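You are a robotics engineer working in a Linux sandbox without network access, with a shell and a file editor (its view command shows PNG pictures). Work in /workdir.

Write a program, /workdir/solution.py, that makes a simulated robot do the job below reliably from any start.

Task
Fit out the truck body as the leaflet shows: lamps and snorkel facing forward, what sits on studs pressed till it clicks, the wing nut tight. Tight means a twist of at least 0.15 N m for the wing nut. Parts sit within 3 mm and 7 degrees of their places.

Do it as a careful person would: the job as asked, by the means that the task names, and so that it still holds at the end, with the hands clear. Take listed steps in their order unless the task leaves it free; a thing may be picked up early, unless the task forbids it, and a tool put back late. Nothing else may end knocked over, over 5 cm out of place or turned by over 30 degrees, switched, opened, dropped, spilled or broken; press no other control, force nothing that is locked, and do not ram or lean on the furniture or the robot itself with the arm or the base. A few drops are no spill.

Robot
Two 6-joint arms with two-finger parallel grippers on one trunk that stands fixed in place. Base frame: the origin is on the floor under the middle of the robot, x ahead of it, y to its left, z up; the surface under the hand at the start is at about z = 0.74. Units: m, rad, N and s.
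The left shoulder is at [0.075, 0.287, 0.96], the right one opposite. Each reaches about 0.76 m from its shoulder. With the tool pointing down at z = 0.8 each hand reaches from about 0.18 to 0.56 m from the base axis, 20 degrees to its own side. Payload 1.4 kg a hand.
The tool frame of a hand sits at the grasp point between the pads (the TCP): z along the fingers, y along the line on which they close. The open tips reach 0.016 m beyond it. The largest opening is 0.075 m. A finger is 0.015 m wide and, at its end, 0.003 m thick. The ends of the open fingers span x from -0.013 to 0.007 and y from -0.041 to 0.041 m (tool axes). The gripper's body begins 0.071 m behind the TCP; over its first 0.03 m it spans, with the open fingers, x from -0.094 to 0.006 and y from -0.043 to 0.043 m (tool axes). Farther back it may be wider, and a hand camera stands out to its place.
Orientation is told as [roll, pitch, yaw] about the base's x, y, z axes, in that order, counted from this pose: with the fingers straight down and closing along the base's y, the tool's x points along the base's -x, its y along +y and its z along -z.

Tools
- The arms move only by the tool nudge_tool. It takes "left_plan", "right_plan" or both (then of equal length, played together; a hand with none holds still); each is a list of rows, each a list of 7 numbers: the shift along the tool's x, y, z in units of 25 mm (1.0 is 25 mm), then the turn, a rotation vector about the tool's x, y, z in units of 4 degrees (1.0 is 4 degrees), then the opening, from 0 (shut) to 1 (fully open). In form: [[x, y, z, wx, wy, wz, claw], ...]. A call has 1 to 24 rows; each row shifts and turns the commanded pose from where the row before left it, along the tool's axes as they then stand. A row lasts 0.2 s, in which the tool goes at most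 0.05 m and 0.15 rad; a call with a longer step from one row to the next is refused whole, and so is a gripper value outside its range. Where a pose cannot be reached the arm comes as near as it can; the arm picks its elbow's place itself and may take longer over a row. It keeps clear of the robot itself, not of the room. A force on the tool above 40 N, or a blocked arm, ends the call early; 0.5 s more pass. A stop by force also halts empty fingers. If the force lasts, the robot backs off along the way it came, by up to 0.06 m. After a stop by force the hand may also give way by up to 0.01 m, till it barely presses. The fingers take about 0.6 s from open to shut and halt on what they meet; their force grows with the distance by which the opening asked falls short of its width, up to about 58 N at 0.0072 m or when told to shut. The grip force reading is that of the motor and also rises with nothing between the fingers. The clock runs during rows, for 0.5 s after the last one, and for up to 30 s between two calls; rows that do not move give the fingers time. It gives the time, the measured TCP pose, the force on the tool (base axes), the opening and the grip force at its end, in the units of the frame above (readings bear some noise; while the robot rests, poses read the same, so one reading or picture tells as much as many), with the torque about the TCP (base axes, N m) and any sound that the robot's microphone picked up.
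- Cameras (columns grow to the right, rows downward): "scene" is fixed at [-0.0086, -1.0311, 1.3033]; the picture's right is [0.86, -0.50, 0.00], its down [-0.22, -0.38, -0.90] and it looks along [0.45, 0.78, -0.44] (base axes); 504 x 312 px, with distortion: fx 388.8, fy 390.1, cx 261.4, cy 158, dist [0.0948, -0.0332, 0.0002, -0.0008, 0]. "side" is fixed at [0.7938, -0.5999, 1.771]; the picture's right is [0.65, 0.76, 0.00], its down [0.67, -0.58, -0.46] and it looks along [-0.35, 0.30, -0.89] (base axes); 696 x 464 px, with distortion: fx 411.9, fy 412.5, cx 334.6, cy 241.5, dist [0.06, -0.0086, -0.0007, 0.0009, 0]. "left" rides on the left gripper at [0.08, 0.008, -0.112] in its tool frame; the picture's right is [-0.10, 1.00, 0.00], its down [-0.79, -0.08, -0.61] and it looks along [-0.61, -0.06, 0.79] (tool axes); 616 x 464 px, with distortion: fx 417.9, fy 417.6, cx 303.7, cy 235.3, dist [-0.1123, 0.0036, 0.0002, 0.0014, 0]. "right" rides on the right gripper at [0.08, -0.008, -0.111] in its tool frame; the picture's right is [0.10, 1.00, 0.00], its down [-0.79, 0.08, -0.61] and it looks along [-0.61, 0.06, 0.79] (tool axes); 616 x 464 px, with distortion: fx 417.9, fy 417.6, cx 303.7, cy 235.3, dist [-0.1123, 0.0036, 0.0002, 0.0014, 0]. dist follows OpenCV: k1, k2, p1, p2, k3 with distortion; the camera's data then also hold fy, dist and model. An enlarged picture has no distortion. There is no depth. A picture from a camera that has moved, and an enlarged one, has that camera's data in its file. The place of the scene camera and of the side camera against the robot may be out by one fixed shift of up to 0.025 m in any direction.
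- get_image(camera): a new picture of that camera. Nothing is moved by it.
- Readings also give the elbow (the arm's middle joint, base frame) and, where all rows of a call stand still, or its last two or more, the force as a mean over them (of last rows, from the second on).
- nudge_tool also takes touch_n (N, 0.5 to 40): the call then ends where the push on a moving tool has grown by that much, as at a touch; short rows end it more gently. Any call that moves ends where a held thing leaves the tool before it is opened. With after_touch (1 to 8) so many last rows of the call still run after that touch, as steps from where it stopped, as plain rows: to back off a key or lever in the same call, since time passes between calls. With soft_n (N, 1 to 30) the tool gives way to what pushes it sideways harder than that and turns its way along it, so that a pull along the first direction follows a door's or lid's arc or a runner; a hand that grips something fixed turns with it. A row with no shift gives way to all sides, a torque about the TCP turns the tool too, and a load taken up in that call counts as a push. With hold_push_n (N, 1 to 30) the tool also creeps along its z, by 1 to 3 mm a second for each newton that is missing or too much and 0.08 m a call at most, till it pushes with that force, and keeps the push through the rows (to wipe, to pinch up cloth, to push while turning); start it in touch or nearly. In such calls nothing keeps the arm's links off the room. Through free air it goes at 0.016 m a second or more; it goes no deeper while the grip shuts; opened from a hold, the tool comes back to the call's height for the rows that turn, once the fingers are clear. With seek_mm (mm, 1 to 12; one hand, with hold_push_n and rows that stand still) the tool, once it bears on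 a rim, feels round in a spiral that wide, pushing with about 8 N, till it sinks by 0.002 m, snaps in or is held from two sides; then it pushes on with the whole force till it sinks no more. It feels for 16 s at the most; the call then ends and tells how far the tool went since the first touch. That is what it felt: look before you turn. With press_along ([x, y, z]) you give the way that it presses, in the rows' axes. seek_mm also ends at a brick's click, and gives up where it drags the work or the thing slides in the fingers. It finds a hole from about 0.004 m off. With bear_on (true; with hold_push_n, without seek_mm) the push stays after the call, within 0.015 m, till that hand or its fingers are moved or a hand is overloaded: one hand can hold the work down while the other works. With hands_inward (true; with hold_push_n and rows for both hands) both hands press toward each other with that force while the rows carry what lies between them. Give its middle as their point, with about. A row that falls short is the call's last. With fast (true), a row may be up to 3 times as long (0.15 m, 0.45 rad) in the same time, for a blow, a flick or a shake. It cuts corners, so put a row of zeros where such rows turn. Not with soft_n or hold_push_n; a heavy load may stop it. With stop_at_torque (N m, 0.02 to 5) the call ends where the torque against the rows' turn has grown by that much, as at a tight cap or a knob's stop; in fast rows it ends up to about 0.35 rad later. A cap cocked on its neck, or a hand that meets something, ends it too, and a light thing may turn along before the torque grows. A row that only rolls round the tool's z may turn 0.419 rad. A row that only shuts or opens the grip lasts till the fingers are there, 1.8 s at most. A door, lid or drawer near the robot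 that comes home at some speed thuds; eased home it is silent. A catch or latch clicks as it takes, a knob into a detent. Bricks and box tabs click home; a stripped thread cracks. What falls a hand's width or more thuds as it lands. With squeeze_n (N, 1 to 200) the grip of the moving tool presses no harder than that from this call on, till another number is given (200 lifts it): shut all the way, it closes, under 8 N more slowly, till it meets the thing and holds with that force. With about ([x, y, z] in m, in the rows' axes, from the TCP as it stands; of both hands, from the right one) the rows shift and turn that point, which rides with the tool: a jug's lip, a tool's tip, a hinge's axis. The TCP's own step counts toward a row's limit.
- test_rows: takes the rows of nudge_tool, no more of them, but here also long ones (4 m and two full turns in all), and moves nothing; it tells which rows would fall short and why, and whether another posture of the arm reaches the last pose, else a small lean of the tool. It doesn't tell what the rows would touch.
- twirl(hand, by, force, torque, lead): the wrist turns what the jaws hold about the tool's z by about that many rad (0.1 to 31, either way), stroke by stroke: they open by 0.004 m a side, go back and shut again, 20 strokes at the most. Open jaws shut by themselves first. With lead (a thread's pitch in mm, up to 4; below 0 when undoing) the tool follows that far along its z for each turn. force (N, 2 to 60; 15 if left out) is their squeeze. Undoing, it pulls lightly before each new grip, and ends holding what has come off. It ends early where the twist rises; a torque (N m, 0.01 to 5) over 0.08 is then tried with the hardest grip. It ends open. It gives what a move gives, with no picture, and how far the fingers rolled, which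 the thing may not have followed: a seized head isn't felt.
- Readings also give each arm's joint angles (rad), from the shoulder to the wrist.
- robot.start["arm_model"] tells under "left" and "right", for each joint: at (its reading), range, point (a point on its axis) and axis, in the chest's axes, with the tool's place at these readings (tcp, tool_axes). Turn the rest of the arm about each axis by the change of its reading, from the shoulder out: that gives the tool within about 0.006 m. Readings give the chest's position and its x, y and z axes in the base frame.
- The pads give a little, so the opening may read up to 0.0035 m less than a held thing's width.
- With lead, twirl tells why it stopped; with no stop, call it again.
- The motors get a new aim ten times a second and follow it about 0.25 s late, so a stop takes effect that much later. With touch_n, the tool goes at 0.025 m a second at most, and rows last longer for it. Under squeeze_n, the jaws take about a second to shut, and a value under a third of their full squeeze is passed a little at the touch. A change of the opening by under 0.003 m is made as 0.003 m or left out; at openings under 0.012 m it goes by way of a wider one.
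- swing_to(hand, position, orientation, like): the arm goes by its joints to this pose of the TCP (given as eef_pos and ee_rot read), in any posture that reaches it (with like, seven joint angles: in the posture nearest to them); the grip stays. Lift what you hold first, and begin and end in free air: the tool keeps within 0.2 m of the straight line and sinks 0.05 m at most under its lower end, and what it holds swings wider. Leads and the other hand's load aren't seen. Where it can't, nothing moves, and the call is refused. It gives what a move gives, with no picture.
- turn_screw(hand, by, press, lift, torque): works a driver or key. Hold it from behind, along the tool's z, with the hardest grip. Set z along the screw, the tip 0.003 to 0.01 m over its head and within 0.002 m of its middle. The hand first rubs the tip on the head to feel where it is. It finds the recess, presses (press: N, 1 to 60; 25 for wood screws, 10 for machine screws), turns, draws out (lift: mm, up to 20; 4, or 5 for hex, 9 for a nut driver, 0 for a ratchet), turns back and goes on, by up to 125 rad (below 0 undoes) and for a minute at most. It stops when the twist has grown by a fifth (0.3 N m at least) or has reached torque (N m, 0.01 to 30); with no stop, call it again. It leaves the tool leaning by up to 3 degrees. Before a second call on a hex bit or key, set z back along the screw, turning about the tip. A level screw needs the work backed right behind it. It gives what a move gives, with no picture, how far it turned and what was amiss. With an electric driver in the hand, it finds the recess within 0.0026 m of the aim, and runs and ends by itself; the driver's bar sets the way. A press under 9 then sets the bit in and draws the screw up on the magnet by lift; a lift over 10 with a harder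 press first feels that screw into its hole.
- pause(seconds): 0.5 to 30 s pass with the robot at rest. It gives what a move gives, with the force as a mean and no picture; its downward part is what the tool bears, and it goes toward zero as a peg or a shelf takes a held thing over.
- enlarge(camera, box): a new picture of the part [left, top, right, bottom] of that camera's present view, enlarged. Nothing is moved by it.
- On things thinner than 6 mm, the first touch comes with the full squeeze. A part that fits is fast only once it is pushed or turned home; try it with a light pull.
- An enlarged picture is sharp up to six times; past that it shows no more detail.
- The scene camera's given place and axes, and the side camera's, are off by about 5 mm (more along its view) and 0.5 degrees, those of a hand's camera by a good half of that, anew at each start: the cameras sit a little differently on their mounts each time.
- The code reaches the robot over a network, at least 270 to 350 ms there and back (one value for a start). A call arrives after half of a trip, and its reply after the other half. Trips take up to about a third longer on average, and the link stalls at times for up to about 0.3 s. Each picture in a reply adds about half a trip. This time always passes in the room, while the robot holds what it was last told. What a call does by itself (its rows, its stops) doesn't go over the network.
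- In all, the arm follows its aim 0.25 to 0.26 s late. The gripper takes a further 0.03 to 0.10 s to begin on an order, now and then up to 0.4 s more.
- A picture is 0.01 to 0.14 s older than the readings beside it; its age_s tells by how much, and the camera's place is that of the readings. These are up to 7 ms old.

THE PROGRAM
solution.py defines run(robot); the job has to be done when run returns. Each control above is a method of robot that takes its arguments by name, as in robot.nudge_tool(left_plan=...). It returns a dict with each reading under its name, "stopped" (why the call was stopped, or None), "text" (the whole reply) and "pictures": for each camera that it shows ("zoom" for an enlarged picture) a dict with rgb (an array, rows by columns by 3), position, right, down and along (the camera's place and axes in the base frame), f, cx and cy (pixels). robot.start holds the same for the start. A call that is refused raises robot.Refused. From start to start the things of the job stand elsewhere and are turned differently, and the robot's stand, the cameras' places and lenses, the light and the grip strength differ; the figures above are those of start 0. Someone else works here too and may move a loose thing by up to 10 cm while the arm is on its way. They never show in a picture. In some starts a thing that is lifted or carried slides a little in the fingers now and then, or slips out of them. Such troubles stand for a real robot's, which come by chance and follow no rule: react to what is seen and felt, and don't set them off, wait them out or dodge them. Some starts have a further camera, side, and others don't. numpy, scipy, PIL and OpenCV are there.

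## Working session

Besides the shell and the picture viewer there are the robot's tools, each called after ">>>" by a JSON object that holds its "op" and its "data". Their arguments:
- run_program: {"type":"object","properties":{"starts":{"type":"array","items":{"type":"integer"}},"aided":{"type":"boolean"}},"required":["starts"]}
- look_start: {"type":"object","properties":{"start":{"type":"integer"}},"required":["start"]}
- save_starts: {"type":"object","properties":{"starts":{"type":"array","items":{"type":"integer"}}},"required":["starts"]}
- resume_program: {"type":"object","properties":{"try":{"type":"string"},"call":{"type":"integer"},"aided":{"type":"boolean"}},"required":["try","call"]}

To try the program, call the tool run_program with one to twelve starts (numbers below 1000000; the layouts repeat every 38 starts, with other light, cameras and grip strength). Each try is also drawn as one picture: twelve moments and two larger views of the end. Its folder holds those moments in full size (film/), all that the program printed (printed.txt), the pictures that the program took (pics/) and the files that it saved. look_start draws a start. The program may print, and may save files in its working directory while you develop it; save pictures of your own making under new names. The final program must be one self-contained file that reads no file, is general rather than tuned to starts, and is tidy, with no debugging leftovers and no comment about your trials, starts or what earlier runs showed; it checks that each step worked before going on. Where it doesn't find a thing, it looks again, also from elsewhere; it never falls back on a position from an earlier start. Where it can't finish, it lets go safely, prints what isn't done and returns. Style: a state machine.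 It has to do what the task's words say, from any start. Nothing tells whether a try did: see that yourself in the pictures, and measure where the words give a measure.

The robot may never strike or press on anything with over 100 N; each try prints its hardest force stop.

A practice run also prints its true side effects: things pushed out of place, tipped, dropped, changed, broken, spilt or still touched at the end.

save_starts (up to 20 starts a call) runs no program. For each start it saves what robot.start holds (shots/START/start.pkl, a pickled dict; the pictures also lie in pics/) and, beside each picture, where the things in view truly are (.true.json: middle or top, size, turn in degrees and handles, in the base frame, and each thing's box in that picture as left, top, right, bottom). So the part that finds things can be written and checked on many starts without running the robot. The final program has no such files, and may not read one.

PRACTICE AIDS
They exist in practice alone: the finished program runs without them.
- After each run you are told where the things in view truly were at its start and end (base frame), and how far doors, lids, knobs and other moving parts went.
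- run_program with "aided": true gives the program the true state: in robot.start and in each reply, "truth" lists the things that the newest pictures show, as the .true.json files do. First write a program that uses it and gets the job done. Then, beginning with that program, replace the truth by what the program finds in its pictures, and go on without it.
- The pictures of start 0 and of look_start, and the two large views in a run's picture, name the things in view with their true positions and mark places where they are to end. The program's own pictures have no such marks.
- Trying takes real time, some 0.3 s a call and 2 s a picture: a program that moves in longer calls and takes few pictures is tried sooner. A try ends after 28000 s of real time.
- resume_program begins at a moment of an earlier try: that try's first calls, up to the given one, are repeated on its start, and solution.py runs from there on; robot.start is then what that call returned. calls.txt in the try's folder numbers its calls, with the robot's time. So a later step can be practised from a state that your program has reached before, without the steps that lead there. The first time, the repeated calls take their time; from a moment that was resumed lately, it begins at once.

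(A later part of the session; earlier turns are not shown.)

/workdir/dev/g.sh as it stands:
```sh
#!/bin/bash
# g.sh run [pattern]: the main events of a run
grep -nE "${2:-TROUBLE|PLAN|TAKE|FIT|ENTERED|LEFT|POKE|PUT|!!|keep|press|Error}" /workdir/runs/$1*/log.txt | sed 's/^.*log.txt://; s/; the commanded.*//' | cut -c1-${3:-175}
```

>>> {"op": "resume_program", "data": {"try": "050_start0", "call": 959, "aided": true}}

```text
start 0: the program ran to its end; ended at 2496 s after 184 calls; force stops 0; side effects: none; picture: runs/053_start0/film.png
truly, at the start (base frame, m): truck body middle [0.56, -0.126, 0.818], turned -104.0 degrees; fuel can middle [0.44, 0.321, 0.763], turned -100.0 degrees; water can middle [0.27, 0.335, 0.763], turned -54.0 degrees; model extinguisher middle [0.596, 0.177, 0.763], turned -40.0 degrees; spare tyre middle [0.549, 0.311, 0.757], turned -94.0 degrees; roof rack middle [0.612, -0.508, 0.756], turned -59.0 degrees; spot lamp middle [0.303, -0.168, 0.747], turned -122.0 degrees; spot lamp middle [0.371, -0.049, 0.747], turned -43.0 degrees; spot lamp middle [0.251, -0.501, 0.747], turned -157.0 degrees; spot lamp middle [0.362, -0.111, 0.747], turned 95.0 degrees; recovery board middle [0.27, 0.024, 0.756], turned -92.0 degrees; recovery board middle [0.32, 0.022, 0.756], turned -92.0 degrees; cargo case middle [0.304, -0.221, 0.754], turned 5.0 degrees; snorkel middle [0.374, -0.552, 0.748], turned 111.0 degrees; winch middle [0.239, -0.387, 0.751], turned -24.0 degrees; bull bar middle [0.328, -0.382, 0.748], turned -170.0 degrees
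truly, at the end (base frame, m): truck body middle [0.537, -0.12, 0.818], turned -104.0 degrees; fuel can middle [0.539, 0.094, 0.827], turned 76.0 degrees; water can middle [0.533, 0.073, 0.827], turned -104.0 degrees; model extinguisher middle [0.526, 0.045, 0.827], turned -53.0 degrees; spare tyre middle [0.613, 0.022, 0.821], turned -152.0 degrees; roof rack middle [0.612, -0.508, 0.756], turned -59.0 degrees; spot lamp middle [0.303, -0.168, 0.747], turned -122.0 degrees; spot lamp middle [0.332, -0.458, 0.747], turned 35.0 degrees; spot lamp middle [0.251, -0.501, 0.747], turned -157.0 degrees; spot lamp middle [0.267, -0.597, 0.754], turned 59.0 degrees; recovery board middle [0.27, 0.024, 0.756], turned -92.0 degrees; recovery board middle [0.32, 0.022, 0.756], turned -92.0 degrees; cargo case middle [0.304, -0.221, 0.754], turned 5.0 degrees; snorkel middle [0.435, -0.194, 0.864], turned -105.0 degrees; winch middle [0.48, -0.339, 0.79], turned -105.0 degrees; bull bar middle [0.48, -0.339, 0.814], turned -104.0 degrees
Everything is fitted.
t 2495.6 cpu 34 pics 44 fitted 9 failures 0
```

```bash
cd /workdir; dev/g.sh 053 "stroke|nut \[|TROUBLE|adrift|SCREW|!!|tighten|strip|keep|PLAN|TAKE|tow" 200; sed -n 175,361p src/f_world.py
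```

```text
1:   0.0 == keep 959 8 
3:   0.0 SCREW 1.59 left lean 6.32 stroke 180.00
4:   0.0 == keep 959 8 nut
22:2145.2   stroke 0 True M [-0.13 0.18 0.08] F [9.70 -2.20 2.90] w 12.60 12.20 turned 179.58
26:2148.1     nut [0.09 2.37 0.30] 18.14
32:2176.3   stroke 1 True M [-0.07 0.25 0.04] F [10.30 -2.20 1.80] w 12.20 12.20 turned 179.71
36:2179.1     nut [0.11 1.96 0.23] 17.87
43:2211.0   stroke 2 True M [0 0.15 0.13] F [4.70 -3.10 -0.50] w 12.20 12.20 turned 180.09
47:2214.3     nut [0.09 1.60 0.32] 17.47
55:2245.8   stroke 3 True M [-0.13 0.20 0.09] F [10.70 -2.30 0] w 12.20 12.20 turned 179.49
59:2248.7     nut [0.14 1.13 0.26] 18.18
65:2269.7   !! nudge_tool stopped in row 10 (left hand): the torque grew by the amount asked
66:2269.7   stroke 4 False M [-0.05 -0.16 -0.06] F [2.10 0.20 0.40] w 12.20 12.20 turned 30.99
67:2271.1    tighten M [0.05 -0.19 0.29] F [-0.70 -0.20 1.10] w 12.20
68:2272.6    tighten M [-0.03 0.08 0.28] F [-6.60 1.30 -0.40] w 12.20
69:2274.1    tighten M [0.04 -0.20 0.29] F [-2.20 -0.10 0.60] w 12.20
70:2275.5    tighten M [0.03 -0.02 0.23] F [-5 0.80 -0.40] w 12.20
74:2278.8     nut [0.08 0.77 0.23] 17.96
79:2288.2   !! nudge_tool stopped in row 4 (left hand): the torque grew by the amount asked
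80:2288.2   stroke 5 False M [-0.03 -0.08 -0.02] F [1 -0.50 1.10] w 12.20 12.20 turned 1.35
81:2289.6    tighten M [0.01 0.01 0.33] F [-6 1 -0.10] w 12.20
82:2291.1    tighten M [0.06 0.05 0.29] F [-6.80 1 0.50] w 12.20
83:2292.5    tighten M [0.07 0.02 0.28] F [-9.90 2 -0.20] w 12.20
84:2294.0    tighten M [0.02 0 0.26] F [-8.30 2.40 -0.40] w 12.20
88:2297.4     nut [0.15 0.13 0.27] -14.06
93:2307.9   !! nudge_tool stopped in row 14 (left hand): the torque grew by the amount asked
94:2307.9   stroke 6 False M [-0.15 -0.12 -0.13] F [1.10 1.10 1.40] w 11.80 11.80 turned 42.46
95:2309.4    tighten M [-0.06 -0.30 0.15] F [-9.10 1.80 -0.70] w 11.80
96:2310.8    tighten M [-0.01 -0.01 0.18] F [2 0.30 2.30] w 11.80
97:2312.2    tighten M [-0.02 -0.25 0.21] F [-4.60 1.90 -0.40] w 11.80
98:2313.7    tighten M [0.02 -0.04 0.19] F [0.60 0.20 1.30] w 11.80
102:2316.7     nut [0.03 0.10 0.26] 18.05
108:2337.6   !! nudge_tool stopped in row 20 (left hand): the held thing left the tool
109:2337.6   stroke 7 False M [0 -0.01 0] F [0.40 -0.70 0.10] w 12.20 0.00 turned 180.38
110:2339.1    tighten M [-0.06 -0.05 0.04] F [8.60 -2.90 0.70] w 0.00
111:2340.5    tighten M [-0.13 -0.01 0.05] F [7.60 -2 -0.80] w 0.00
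112:2342.0    tighten M [-0.05 -0.04 0.09] F [8.30 -1.60 -0.70] w 0.00
113:2343.4    tighten M [-0.12 -0.04 0.05] F [7.80 -3.10 -0.50] w 0.00
120:2346.9     nut [0.54 0.40 1.99] 15.22
129:2368.6   !! nudge_tool stopped in row 3 (left hand): the torque grew by the amount asked
130:2368.6   stroke 8 False M [-0.04 -0.06 -0.07] F [4 -0.40 1.20] w 30.70 30.70 turned 359.44
131:2370.1    tighten M [0.04 -0.15 0.36] F [-8.10 1.10 0.10] w 30.70
132:2371.5    tighten M [-0.01 0.07 0.34] F [-5.90 0.30 -0.90] w 30.70
133:2373.0    tighten M [0.06 -0.07 0.39] F [-6 0.80 1.40] w 30.70
134:2374.4    tighten M [0.06 -0.04 0.40] F [-7.20 1.30 -0.30] w 30.70
141:2378.0     nut [2.02 1.51 11.98] 7.05
147:2394.7   !! nudge_tool stopped in row 3 (left hand): the torque grew by the amount asked
148:2394.7   stroke 9 False M [-0.16 0.33 0.26] F [-2.80 1 -0.70] w 30.70 12.20 turned 98.91
149:2396.2    tighten M [-0.11 0.12 0.54] F [6.80 -0.30 -0.70] w 12.20
153:2399.1     nut [0.07 0.66 0.45] 18.72
154:2401.3 == keep 1091 8 tight
155:2403.7 == keep 1092 9 
156:2403.7 PLAN tow [4.77 4.68 4.58 4.50 4.41 4.35 4.35 1.47]
157:2403.7 TAKE truck left (-105, -92.4, 80) [0 1 0] lean 7.18 q [-0.13 0.45 1.93 0.75 1.71 -1.64]
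173:2430.6   tow [2.42 0.72 0 0 0 -0.51] [1.21 0.36 0 0 0 -0.26] [-7.60 7.80 0.40] TRUE [3.5, 1.2, -0.1] c [0.488, 0.069, 0.818] yaw -94.0 tilt 0 z [0.74, 0.896]
177:2433.4   tow [0.89 -5.54 0 0 0 -0.90] [1.66 -2.41 0 0 0 -0.70] [-9.70 11.50 2] TRUE [2.8, -3.6, 0.3] c [0.492, 0.058, 0.818] yaw -95.0 tilt 0 z [0.74, 0.896]
181:2436.2   tow [-1.30 0.34 0 0 0 -0.38] [1.01 -2.24 0 0 0 -0.89] [-8.40 11.10 0.80] TRUE [2.4, -4.5, 0.2] c [0.497, 0.039, 0.818] yaw -96.0 tilt 0 z [0.74, 0.896]
185:2439.0   tow [-0.98 -0.74 0 0 0 -0.25] [0.52 -2.61 0 0 0 -1.02] [-8 12.20 1.20] TRUE [2.6, -4.3, 0.1] c [0.5, 0.028, 0.818] yaw -97.0 tilt 0 z [0.74, 0.896]
189:2442.0   tow [-0.98 0.77 0 0 0 -0.05] [0.02 -2.23 0 0 0 -1.04] [-8.30 11.30 0.30] TRUE [2.5, -4.5, -0.1] c [0.503, 0.014, 0.818] yaw -97.0 tilt 0 z [0.74, 0.896]
193:2444.8   tow [-0.48 2.65 0 0 0 0.06] [-0.22 -0.90 0 0 0 -1.01] [-7 10.70 0.50] TRUE [1.8, -4.4, -0.1] c [0.505, 0.0, 0.818] yaw -98.0 tilt 0 z [0.74, 0.896]
197:2447.6   tow [0.31 -0.99 0 0 0 0.22] [-0.06 -1.40 0 0 0 -0.91] [-7.50 10 0.80] TRUE [2.6, -4.6, -0.2] c [0.508, -0.009, 0.818] yaw -99.0 tilt 0 z [0.74, 0.896]
201:2450.5   tow [0.32 1.70 0 0 0 0.42] [0.10 -0.55 0 0 0 -0.70] [-7.60 10.80 0.90] TRUE [2.5, -4.6, -0.4] c [0.511, -0.024, 0.818] yaw -100.0 tilt 0 z [0.74, 0.896]
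205:2453.3   tow [0.80 0.92 0 0 0 0.28] [0.50 -0.09 0 0 0 -0.55] [-7.90 11.40 0] TRUE [1.9, -4.1, -0.7] c [0.513, -0.035, 0.818] yaw -100.0 tilt 0 z [0.74, 0.896]
209:2456.1   tow [0.56 -0.21 0 0 0 0.19] [0.78 -0.20 0 0 0 -0.46] [-9.70 12.10 -0.40] TRUE [2.6, -4.0, -0.9] c [0.517, -0.046, 0.818] yaw -101.0 tilt 0 z [0.74, 0.896]
213:2459.0   tow [0.31 0.50 0 0 0 -0.03] [0.93 0.05 0 0 0 -0.47] [-8.80 12.20 1.50] TRUE [2.2, -4.0, -1.1] c [0.52, -0.059, 0.818] yaw -101.0 tilt 0 z [0.74, 0.896]
217:2462.0   tow [-1.12 1.69 0 0 0 0.03] [0.37 0.90 0 0 0 -0.46] [-9.20 11.50 0.50] TRUE [1.6, -4.5, -1.4] c [0.524, -0.073, 0.818] yaw -102.0 tilt 0 z [0.74, 0.896]
221:2464.8   tow [-0.87 -0.60 0 0 0 -0.06] [-0.06 0.60 0 0 0 -0.49] [-9.70 12.20 0.20] TRUE [1.7, -4.5, -1.5] c [0.527, -0.083, 0.818] yaw -102.0 tilt 0 z [0.74, 0.896]
225:2467.7   tow [-0.68 -0.83 0 0 0 -0.32] [-0.40 0.19 0 0 0 -0.65] [-10 13.60 1.30] TRUE [1.7, -4.4, -1.6] c [0.53, -0.095, 0.818] yaw -103.0 tilt 0 z [0.74, 0.896]
229:2470.5   tow [-0.17 1.56 0 0 0 0.12] [-0.49 0.97 0 0 0 -0.59] [-10.40 13.40 0.90] TRUE [3.2, -3.6, -1.4] c [0.534, -0.109, 0.818] yaw -104.0 tilt 0 z [0.74, 0.896]
233:2473.4   tow [0.02 -0.50 0 0 0 0.24] [-0.48 0.72 0 0 0 -0.47] [-10.40 14.10 0.40] TRUE [3.3, -3.2, -1.2] c [0.537, -0.119, 0.818] yaw -104.0 tilt 0 z [0.74, 0.896]
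237:2476.3   tow [-0.17 -0.53 0 0 0 0.21] [-0.56 0.45 0 0 0 -0.37] [-8.60 13.50 1] TRUE [3.2, -3.2, -1.0] c [0.537, -0.119, 0.818] yaw -104.0 tilt 0 z [0.74, 0.896]
241:2479.4   tow [-0.16 -0.37 0 0 0 0.21] [-0.64 0.27 0 0 0 -0.26] [-8.90 13.40 0.80] TRUE [3.2, -4.0, -0.9] c [0.537, -0.12, 0.818] yaw -104.0 tilt 0 z [0.74, 0.896]
242:2485.7 == keep 1140 9 
def displaced(tools, steps):
    spins = Rotation.from_rotvec(steps[..., 3:].reshape(-1, 3)).as_matrix().reshape(steps.shape[:-1] + (3, 3))
    return poses(spins @ tools[..., :3, :3], tools[..., :3, 3] + steps[..., :3])


class World:
    def __init__(self, start):
        self.spread, self.owners, self.things, self.lost = np.zeros((0, 0)), [], [], []
        self.arms = {hand: Arm(self, hand, start) for hand in HANDS}
        self.cameras = {name: Camera(self, name, picture, self.arms.get(name)) for name, picture in start['pictures'].items()}
        self.grid, self.under_hands = None, [arm.read[:3, 3] for arm in self.arms.values()]

    def claim(self, owner, spread):
        first = len(self.spread)
        self.spread = block_diag(self.spread, spread)
        self.owners.append(owner)
        return slice(first, len(self.spread))

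    def note(self, reply):
        for arm in self.arms.values():
            kept, rest = np.exp(-arm.note(reply) / 0.6), slice(arm.slots.stop - 6, arm.slots.stop)
            arm.errors[-6:] *= kept
            self.spread[rest] *= kept
            self.spread[:, rest] *= kept
            self.spread[rest, rest] += (1 - kept ** 2) * np.diag(arm.DOUBTS[-6:] ** 2)

    def doubt(self, frame, spread):
        self.spread[frame.slots, frame.slots] += spread

    def put(self, frame, parent, local, spread):
        """Forgets what was known of a frame and places it anew."""
        frame.parent, frame.local = parent, local
        self.spread[frame.slots], self.spread[:, frame.slots] = 0, 0
        self.doubt(frame, spread)

    def relabel(self, thing, twin):
        """Turns a thing's axes to others in which it is the same."""
        change, thing.local = adjoint(inv(twin)), thing.local @ twin
        self.spread[thing.slots] = change @ self.spread[thing.slots]
        self.spread[:, thing.slots] = self.spread[:, thing.slots] @ change.T

    def lay(self, thing, height=TABLE_Z):
        """Takes a thing to have come to rest."""
        place = settled(thing.kind, thing.pose, height)
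        self.put(thing, None, place, lying_spread(thing.solid, place, 2.5, 3, thing.kind.wobble))

    def lose(self, thing):
        """Leaves a thing, and what rides on it, out of account till it is found again."""
        self.hand_over(thing, None)
        self.lost += [one for one in self.things if one.rides_on(thing)]
        self.things = [one for one in self.things if one not in self.lost]

    def admit(self, name, place, spread):
        """A thing that has been found, for the first time or again."""
        known = [thing for thing in self.lost if thing.name == name and thing.parent is None]
        if not known:
            return Thing(self, name, place, spread)
        self.put(known[0], None, place, spread)
        self.things += [one for one in self.lost if one.rides_on(known[0])]
        self.lost = [one for one in self.lost if one not in self.things]
        return known[0]

    def between(self, base, frame):
        """The pose of a frame in another, and its slopes with all that is uncertain."""
        size = len(self.spread)
        if base is None:
            return frame.pose, frame.slopes(size)
        place = inv(base.pose) @ frame.pose
        return place, frame.slopes(size) - adjoint(inv(place)) @ base.slopes(size)

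    def spread_between(self, base, frame):
        slopes = self.between(base, frame)[1]
        return slopes @ self.spread @ slopes.T

    def hand_over(self, frame, parent):
        """Lets a frame ride on another parent from now on."""
        frame.local, slopes = self.between(parent, frame)
        frame.parent = parent
        self.spread[frame.slots] = slopes @ self.spread
        self.spread[:, frame.slots] = self.spread @ slopes.T

    def fuse(self, base, frame, measured, information, pull=np.zeros(6)):
        """Takes in a measurement of a frame's pose in another."""
        total = np.zeros(len(self.spread))
        for _ in range(3):
            place, slopes = self.between(base, frame)
            shared = self.spread @ slopes.T
            gain = shared @ inv(np.eye(6) + information @ slopes @ shared)
            step = gain @ (information @ (slopes @ total - step_of(inv(measured) @ place)) + pull) - total
            total += step
            for owner in self.owners:
                owner.correct(step[owner.slots])
        self.spread -= gain @ information @ shared.T
        self.spread = (self.spread + self.spread.T) / 2

    def obstacles(self, *left_out):
        things = self.things + [thing for thing in self.lost if thing.name == 'truck' or thing.parent is not None]
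        solids = [(thing.solid, thing.pose) for thing in things if not any(thing.rides_on(frame) for frame in left_out)]
        return solids + [STAND]

    def named(self, name):
        return [thing for thing in self.things if thing.name == name]

    # -------- pictures

    def scene(self, eye):
        """The things, then each hand's palm and two fingers, then the robot's stand, as a camera at this pose has them."""
        scene = [(thing.solid, thing.pose) for thing in self.things]
        for arm in self.arms.values():
            tool = arm.pose
            scene += [(PALM, tool)] + [(shape, tool @ shift(side * Y * arm.width / 2)) for shape, side in zip(FINGERS, SIDES)]
        return [(shape, inv(eye) @ place) for shape, place in scene] + [(KINDS['stand'].solid, inv(eye))]

    def expose(self, view):
        """Evens out the camera's exposure by the paints that the view should show."""
        eye = view.camera.pose @ view.offset
        pixels = view.size * (np.indices((24, 24)).reshape(2, -1).T + 0.5) / 24
        rays = view.rays(pixels)
        _, which, _, paint, _ = cast(self.scene(eye), rays)
        spots = on_plane(inv(eye) @ shift(TABLE_Z * Z), rays)[:, :2]
        known = np.where(which < 0, (np.abs(spots - (0.5, -0.1)) < (0.25, 0.55)).all(1), which < len(self.things))
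        weights = known / PAINT_SPREADS[paint, 0] ** 2 * np.where(PAINT_TONES[paint, 0] > 5, 1, 0.2)
        if known.sum() > 40:
            ratios = (np.exp(PAINT_TONES[paint, 0]) - 42) / (view.colours(pixels).sum(1) + 3)
            order = ratios.argsort()
            view.brighten(np.clip(ratios[order[np.searchsorted(weights[order].cumsum(), 0.4 * weights.sum())]], 0.5, 1.5))
            view.factor = ratios[order[np.searchsorted(weights[order].cumsum(), 0.4 * weights.sum())]]  # dev

    def accept(self, view, frame, match, floor, offset=np.eye(4)):
        """Fuses a match in a view, allowing for the faults of the model."""
        soften, change = inv(np.eye(6) + match.information @ floor), adjoint(inv(offset))
        self.fuse(view.camera, frame, view.offset @ match.place @ inv(offset),
                  change.T @ soften @ match.information @ change, change.T @ soften @ match.pull)

    def see_grid(self, view):
        eye, floor = view.camera.pose @ view.offset, spread_of(0.2, 0.03)
        if self.grid is None:
            match = GridMatch(view, inv(eye) @ shift((0.45, 0, TABLE_Z)), spread_of((300, 300, 15), (4, 4, 30)), self.scene(eye))
            if match.quality < 0.5 or match.length < 100:
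                return False
            found = eye @ match.place
            self.grid = Frame(self, None, pose(rot_z(vector_of(found[:3, :3])[2]), (*found[:2, 3], TABLE_Z)), spread_of((100, 100, 0), (0, 0, 20)))
        else:
            spread = self.spread_between(view.camera, self.grid) + spread_of(0.5, 0.1)
            match = GridMatch(view, inv(eye) @ self.grid.pose, spread, self.scene(eye))
            log('   grid', view.camera.name, match.quality, match.length, getattr(match, 'surprise', 0))  # dev
            if match.quality < 0.5 or match.length < 80 or match.surprise > 35:
                return False
            if max(spread[0, 0], spread[1, 1]) > (0.2 * PITCH) ** 2:  # one line may be taken for the next
                floor = spread_of((500, 500, 0.2), 0.03)
        self.accept(view, self.grid, match, floor)
        return True

    def see_fingers(self, view):
        """Sets a hand's camera right against the fingers that it shows."""
        arm = view.camera.parent
        for k, side in enumerate(SIDES):
            scene, offset = self.scene(view.camera.pose @ view.offset), shift(side * Y * arm.width / 2)
            index, change = len(self.things) + 3 * HANDS.index(arm.hand) + 1 + k, adjoint(inv(offset))
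            spread = change @ self.spread_between(view.camera, arm) @ change.T + spread_of(0.3, 0.2)
            match = Match(view, scene, index, spread, search(view, scene, index, spread)[0])
            log('   finger', arm.hand, match.quality, match.length, match.surprise)  # dev
            if match.quality > 0.4 and match.surprise < 30:
                self.accept(view, arm, match, spread_of(0.4, 0.3), offset)

    def see(self, view, thing, least=0.45):
        """Looks for a thing where it should be: True if it is there, False if not, None if it is out of sight."""
        scene, index = self.scene(view.camera.pose @ view.offset), self.things.index(thing)
        outline = Outline(view, scene, index, 150)
        if len(outline) < 12:
            return None
        middle = outline.points.mean(0)
        flaw = 0.25 * MM / norm(outline.points.std(0))  # by this share the part of it that is in view may differ from its model
        sight = np.r_[middle - inv(scene[index][1])[:3, 3], 0, 0, 0]
        floor = spread_about(np.eye(4), middle, 0.15, np.hypot(0.05, flaw / DEG)) + flaw ** 2 * np.outer(sight, sight)
        spread = self.spread_between(view.camera, thing) + floor
        slopes = outline.slopes(view, scene[index][1])[1]
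        wide = np.einsum('ni,ij,nj->n', slopes, spread, slopes).mean() > 2.5 ** 2
        guesses = [None] + ([search(view, scene, index, spread)[0]] if wide else [])
        match = max((Match(view, scene, index, spread, guess) for guess in guesses), key=lambda match: match.quality - 0.005 * match.surprise)
        log('   see', view.camera.name, thing.name, 'wide' * int(wide), match.quality, match.length / MM, match.surprise, step_of(inv(scene[index][1]) @ match.place) * UNITS)  # dev
        if match.length < min(1.2 * thing.solid.radius, 0.1):
            return None
        if match.quality < least or match.surprise > 30:
            return False
        self.accept(view, thing, match, floor)
        return True
```

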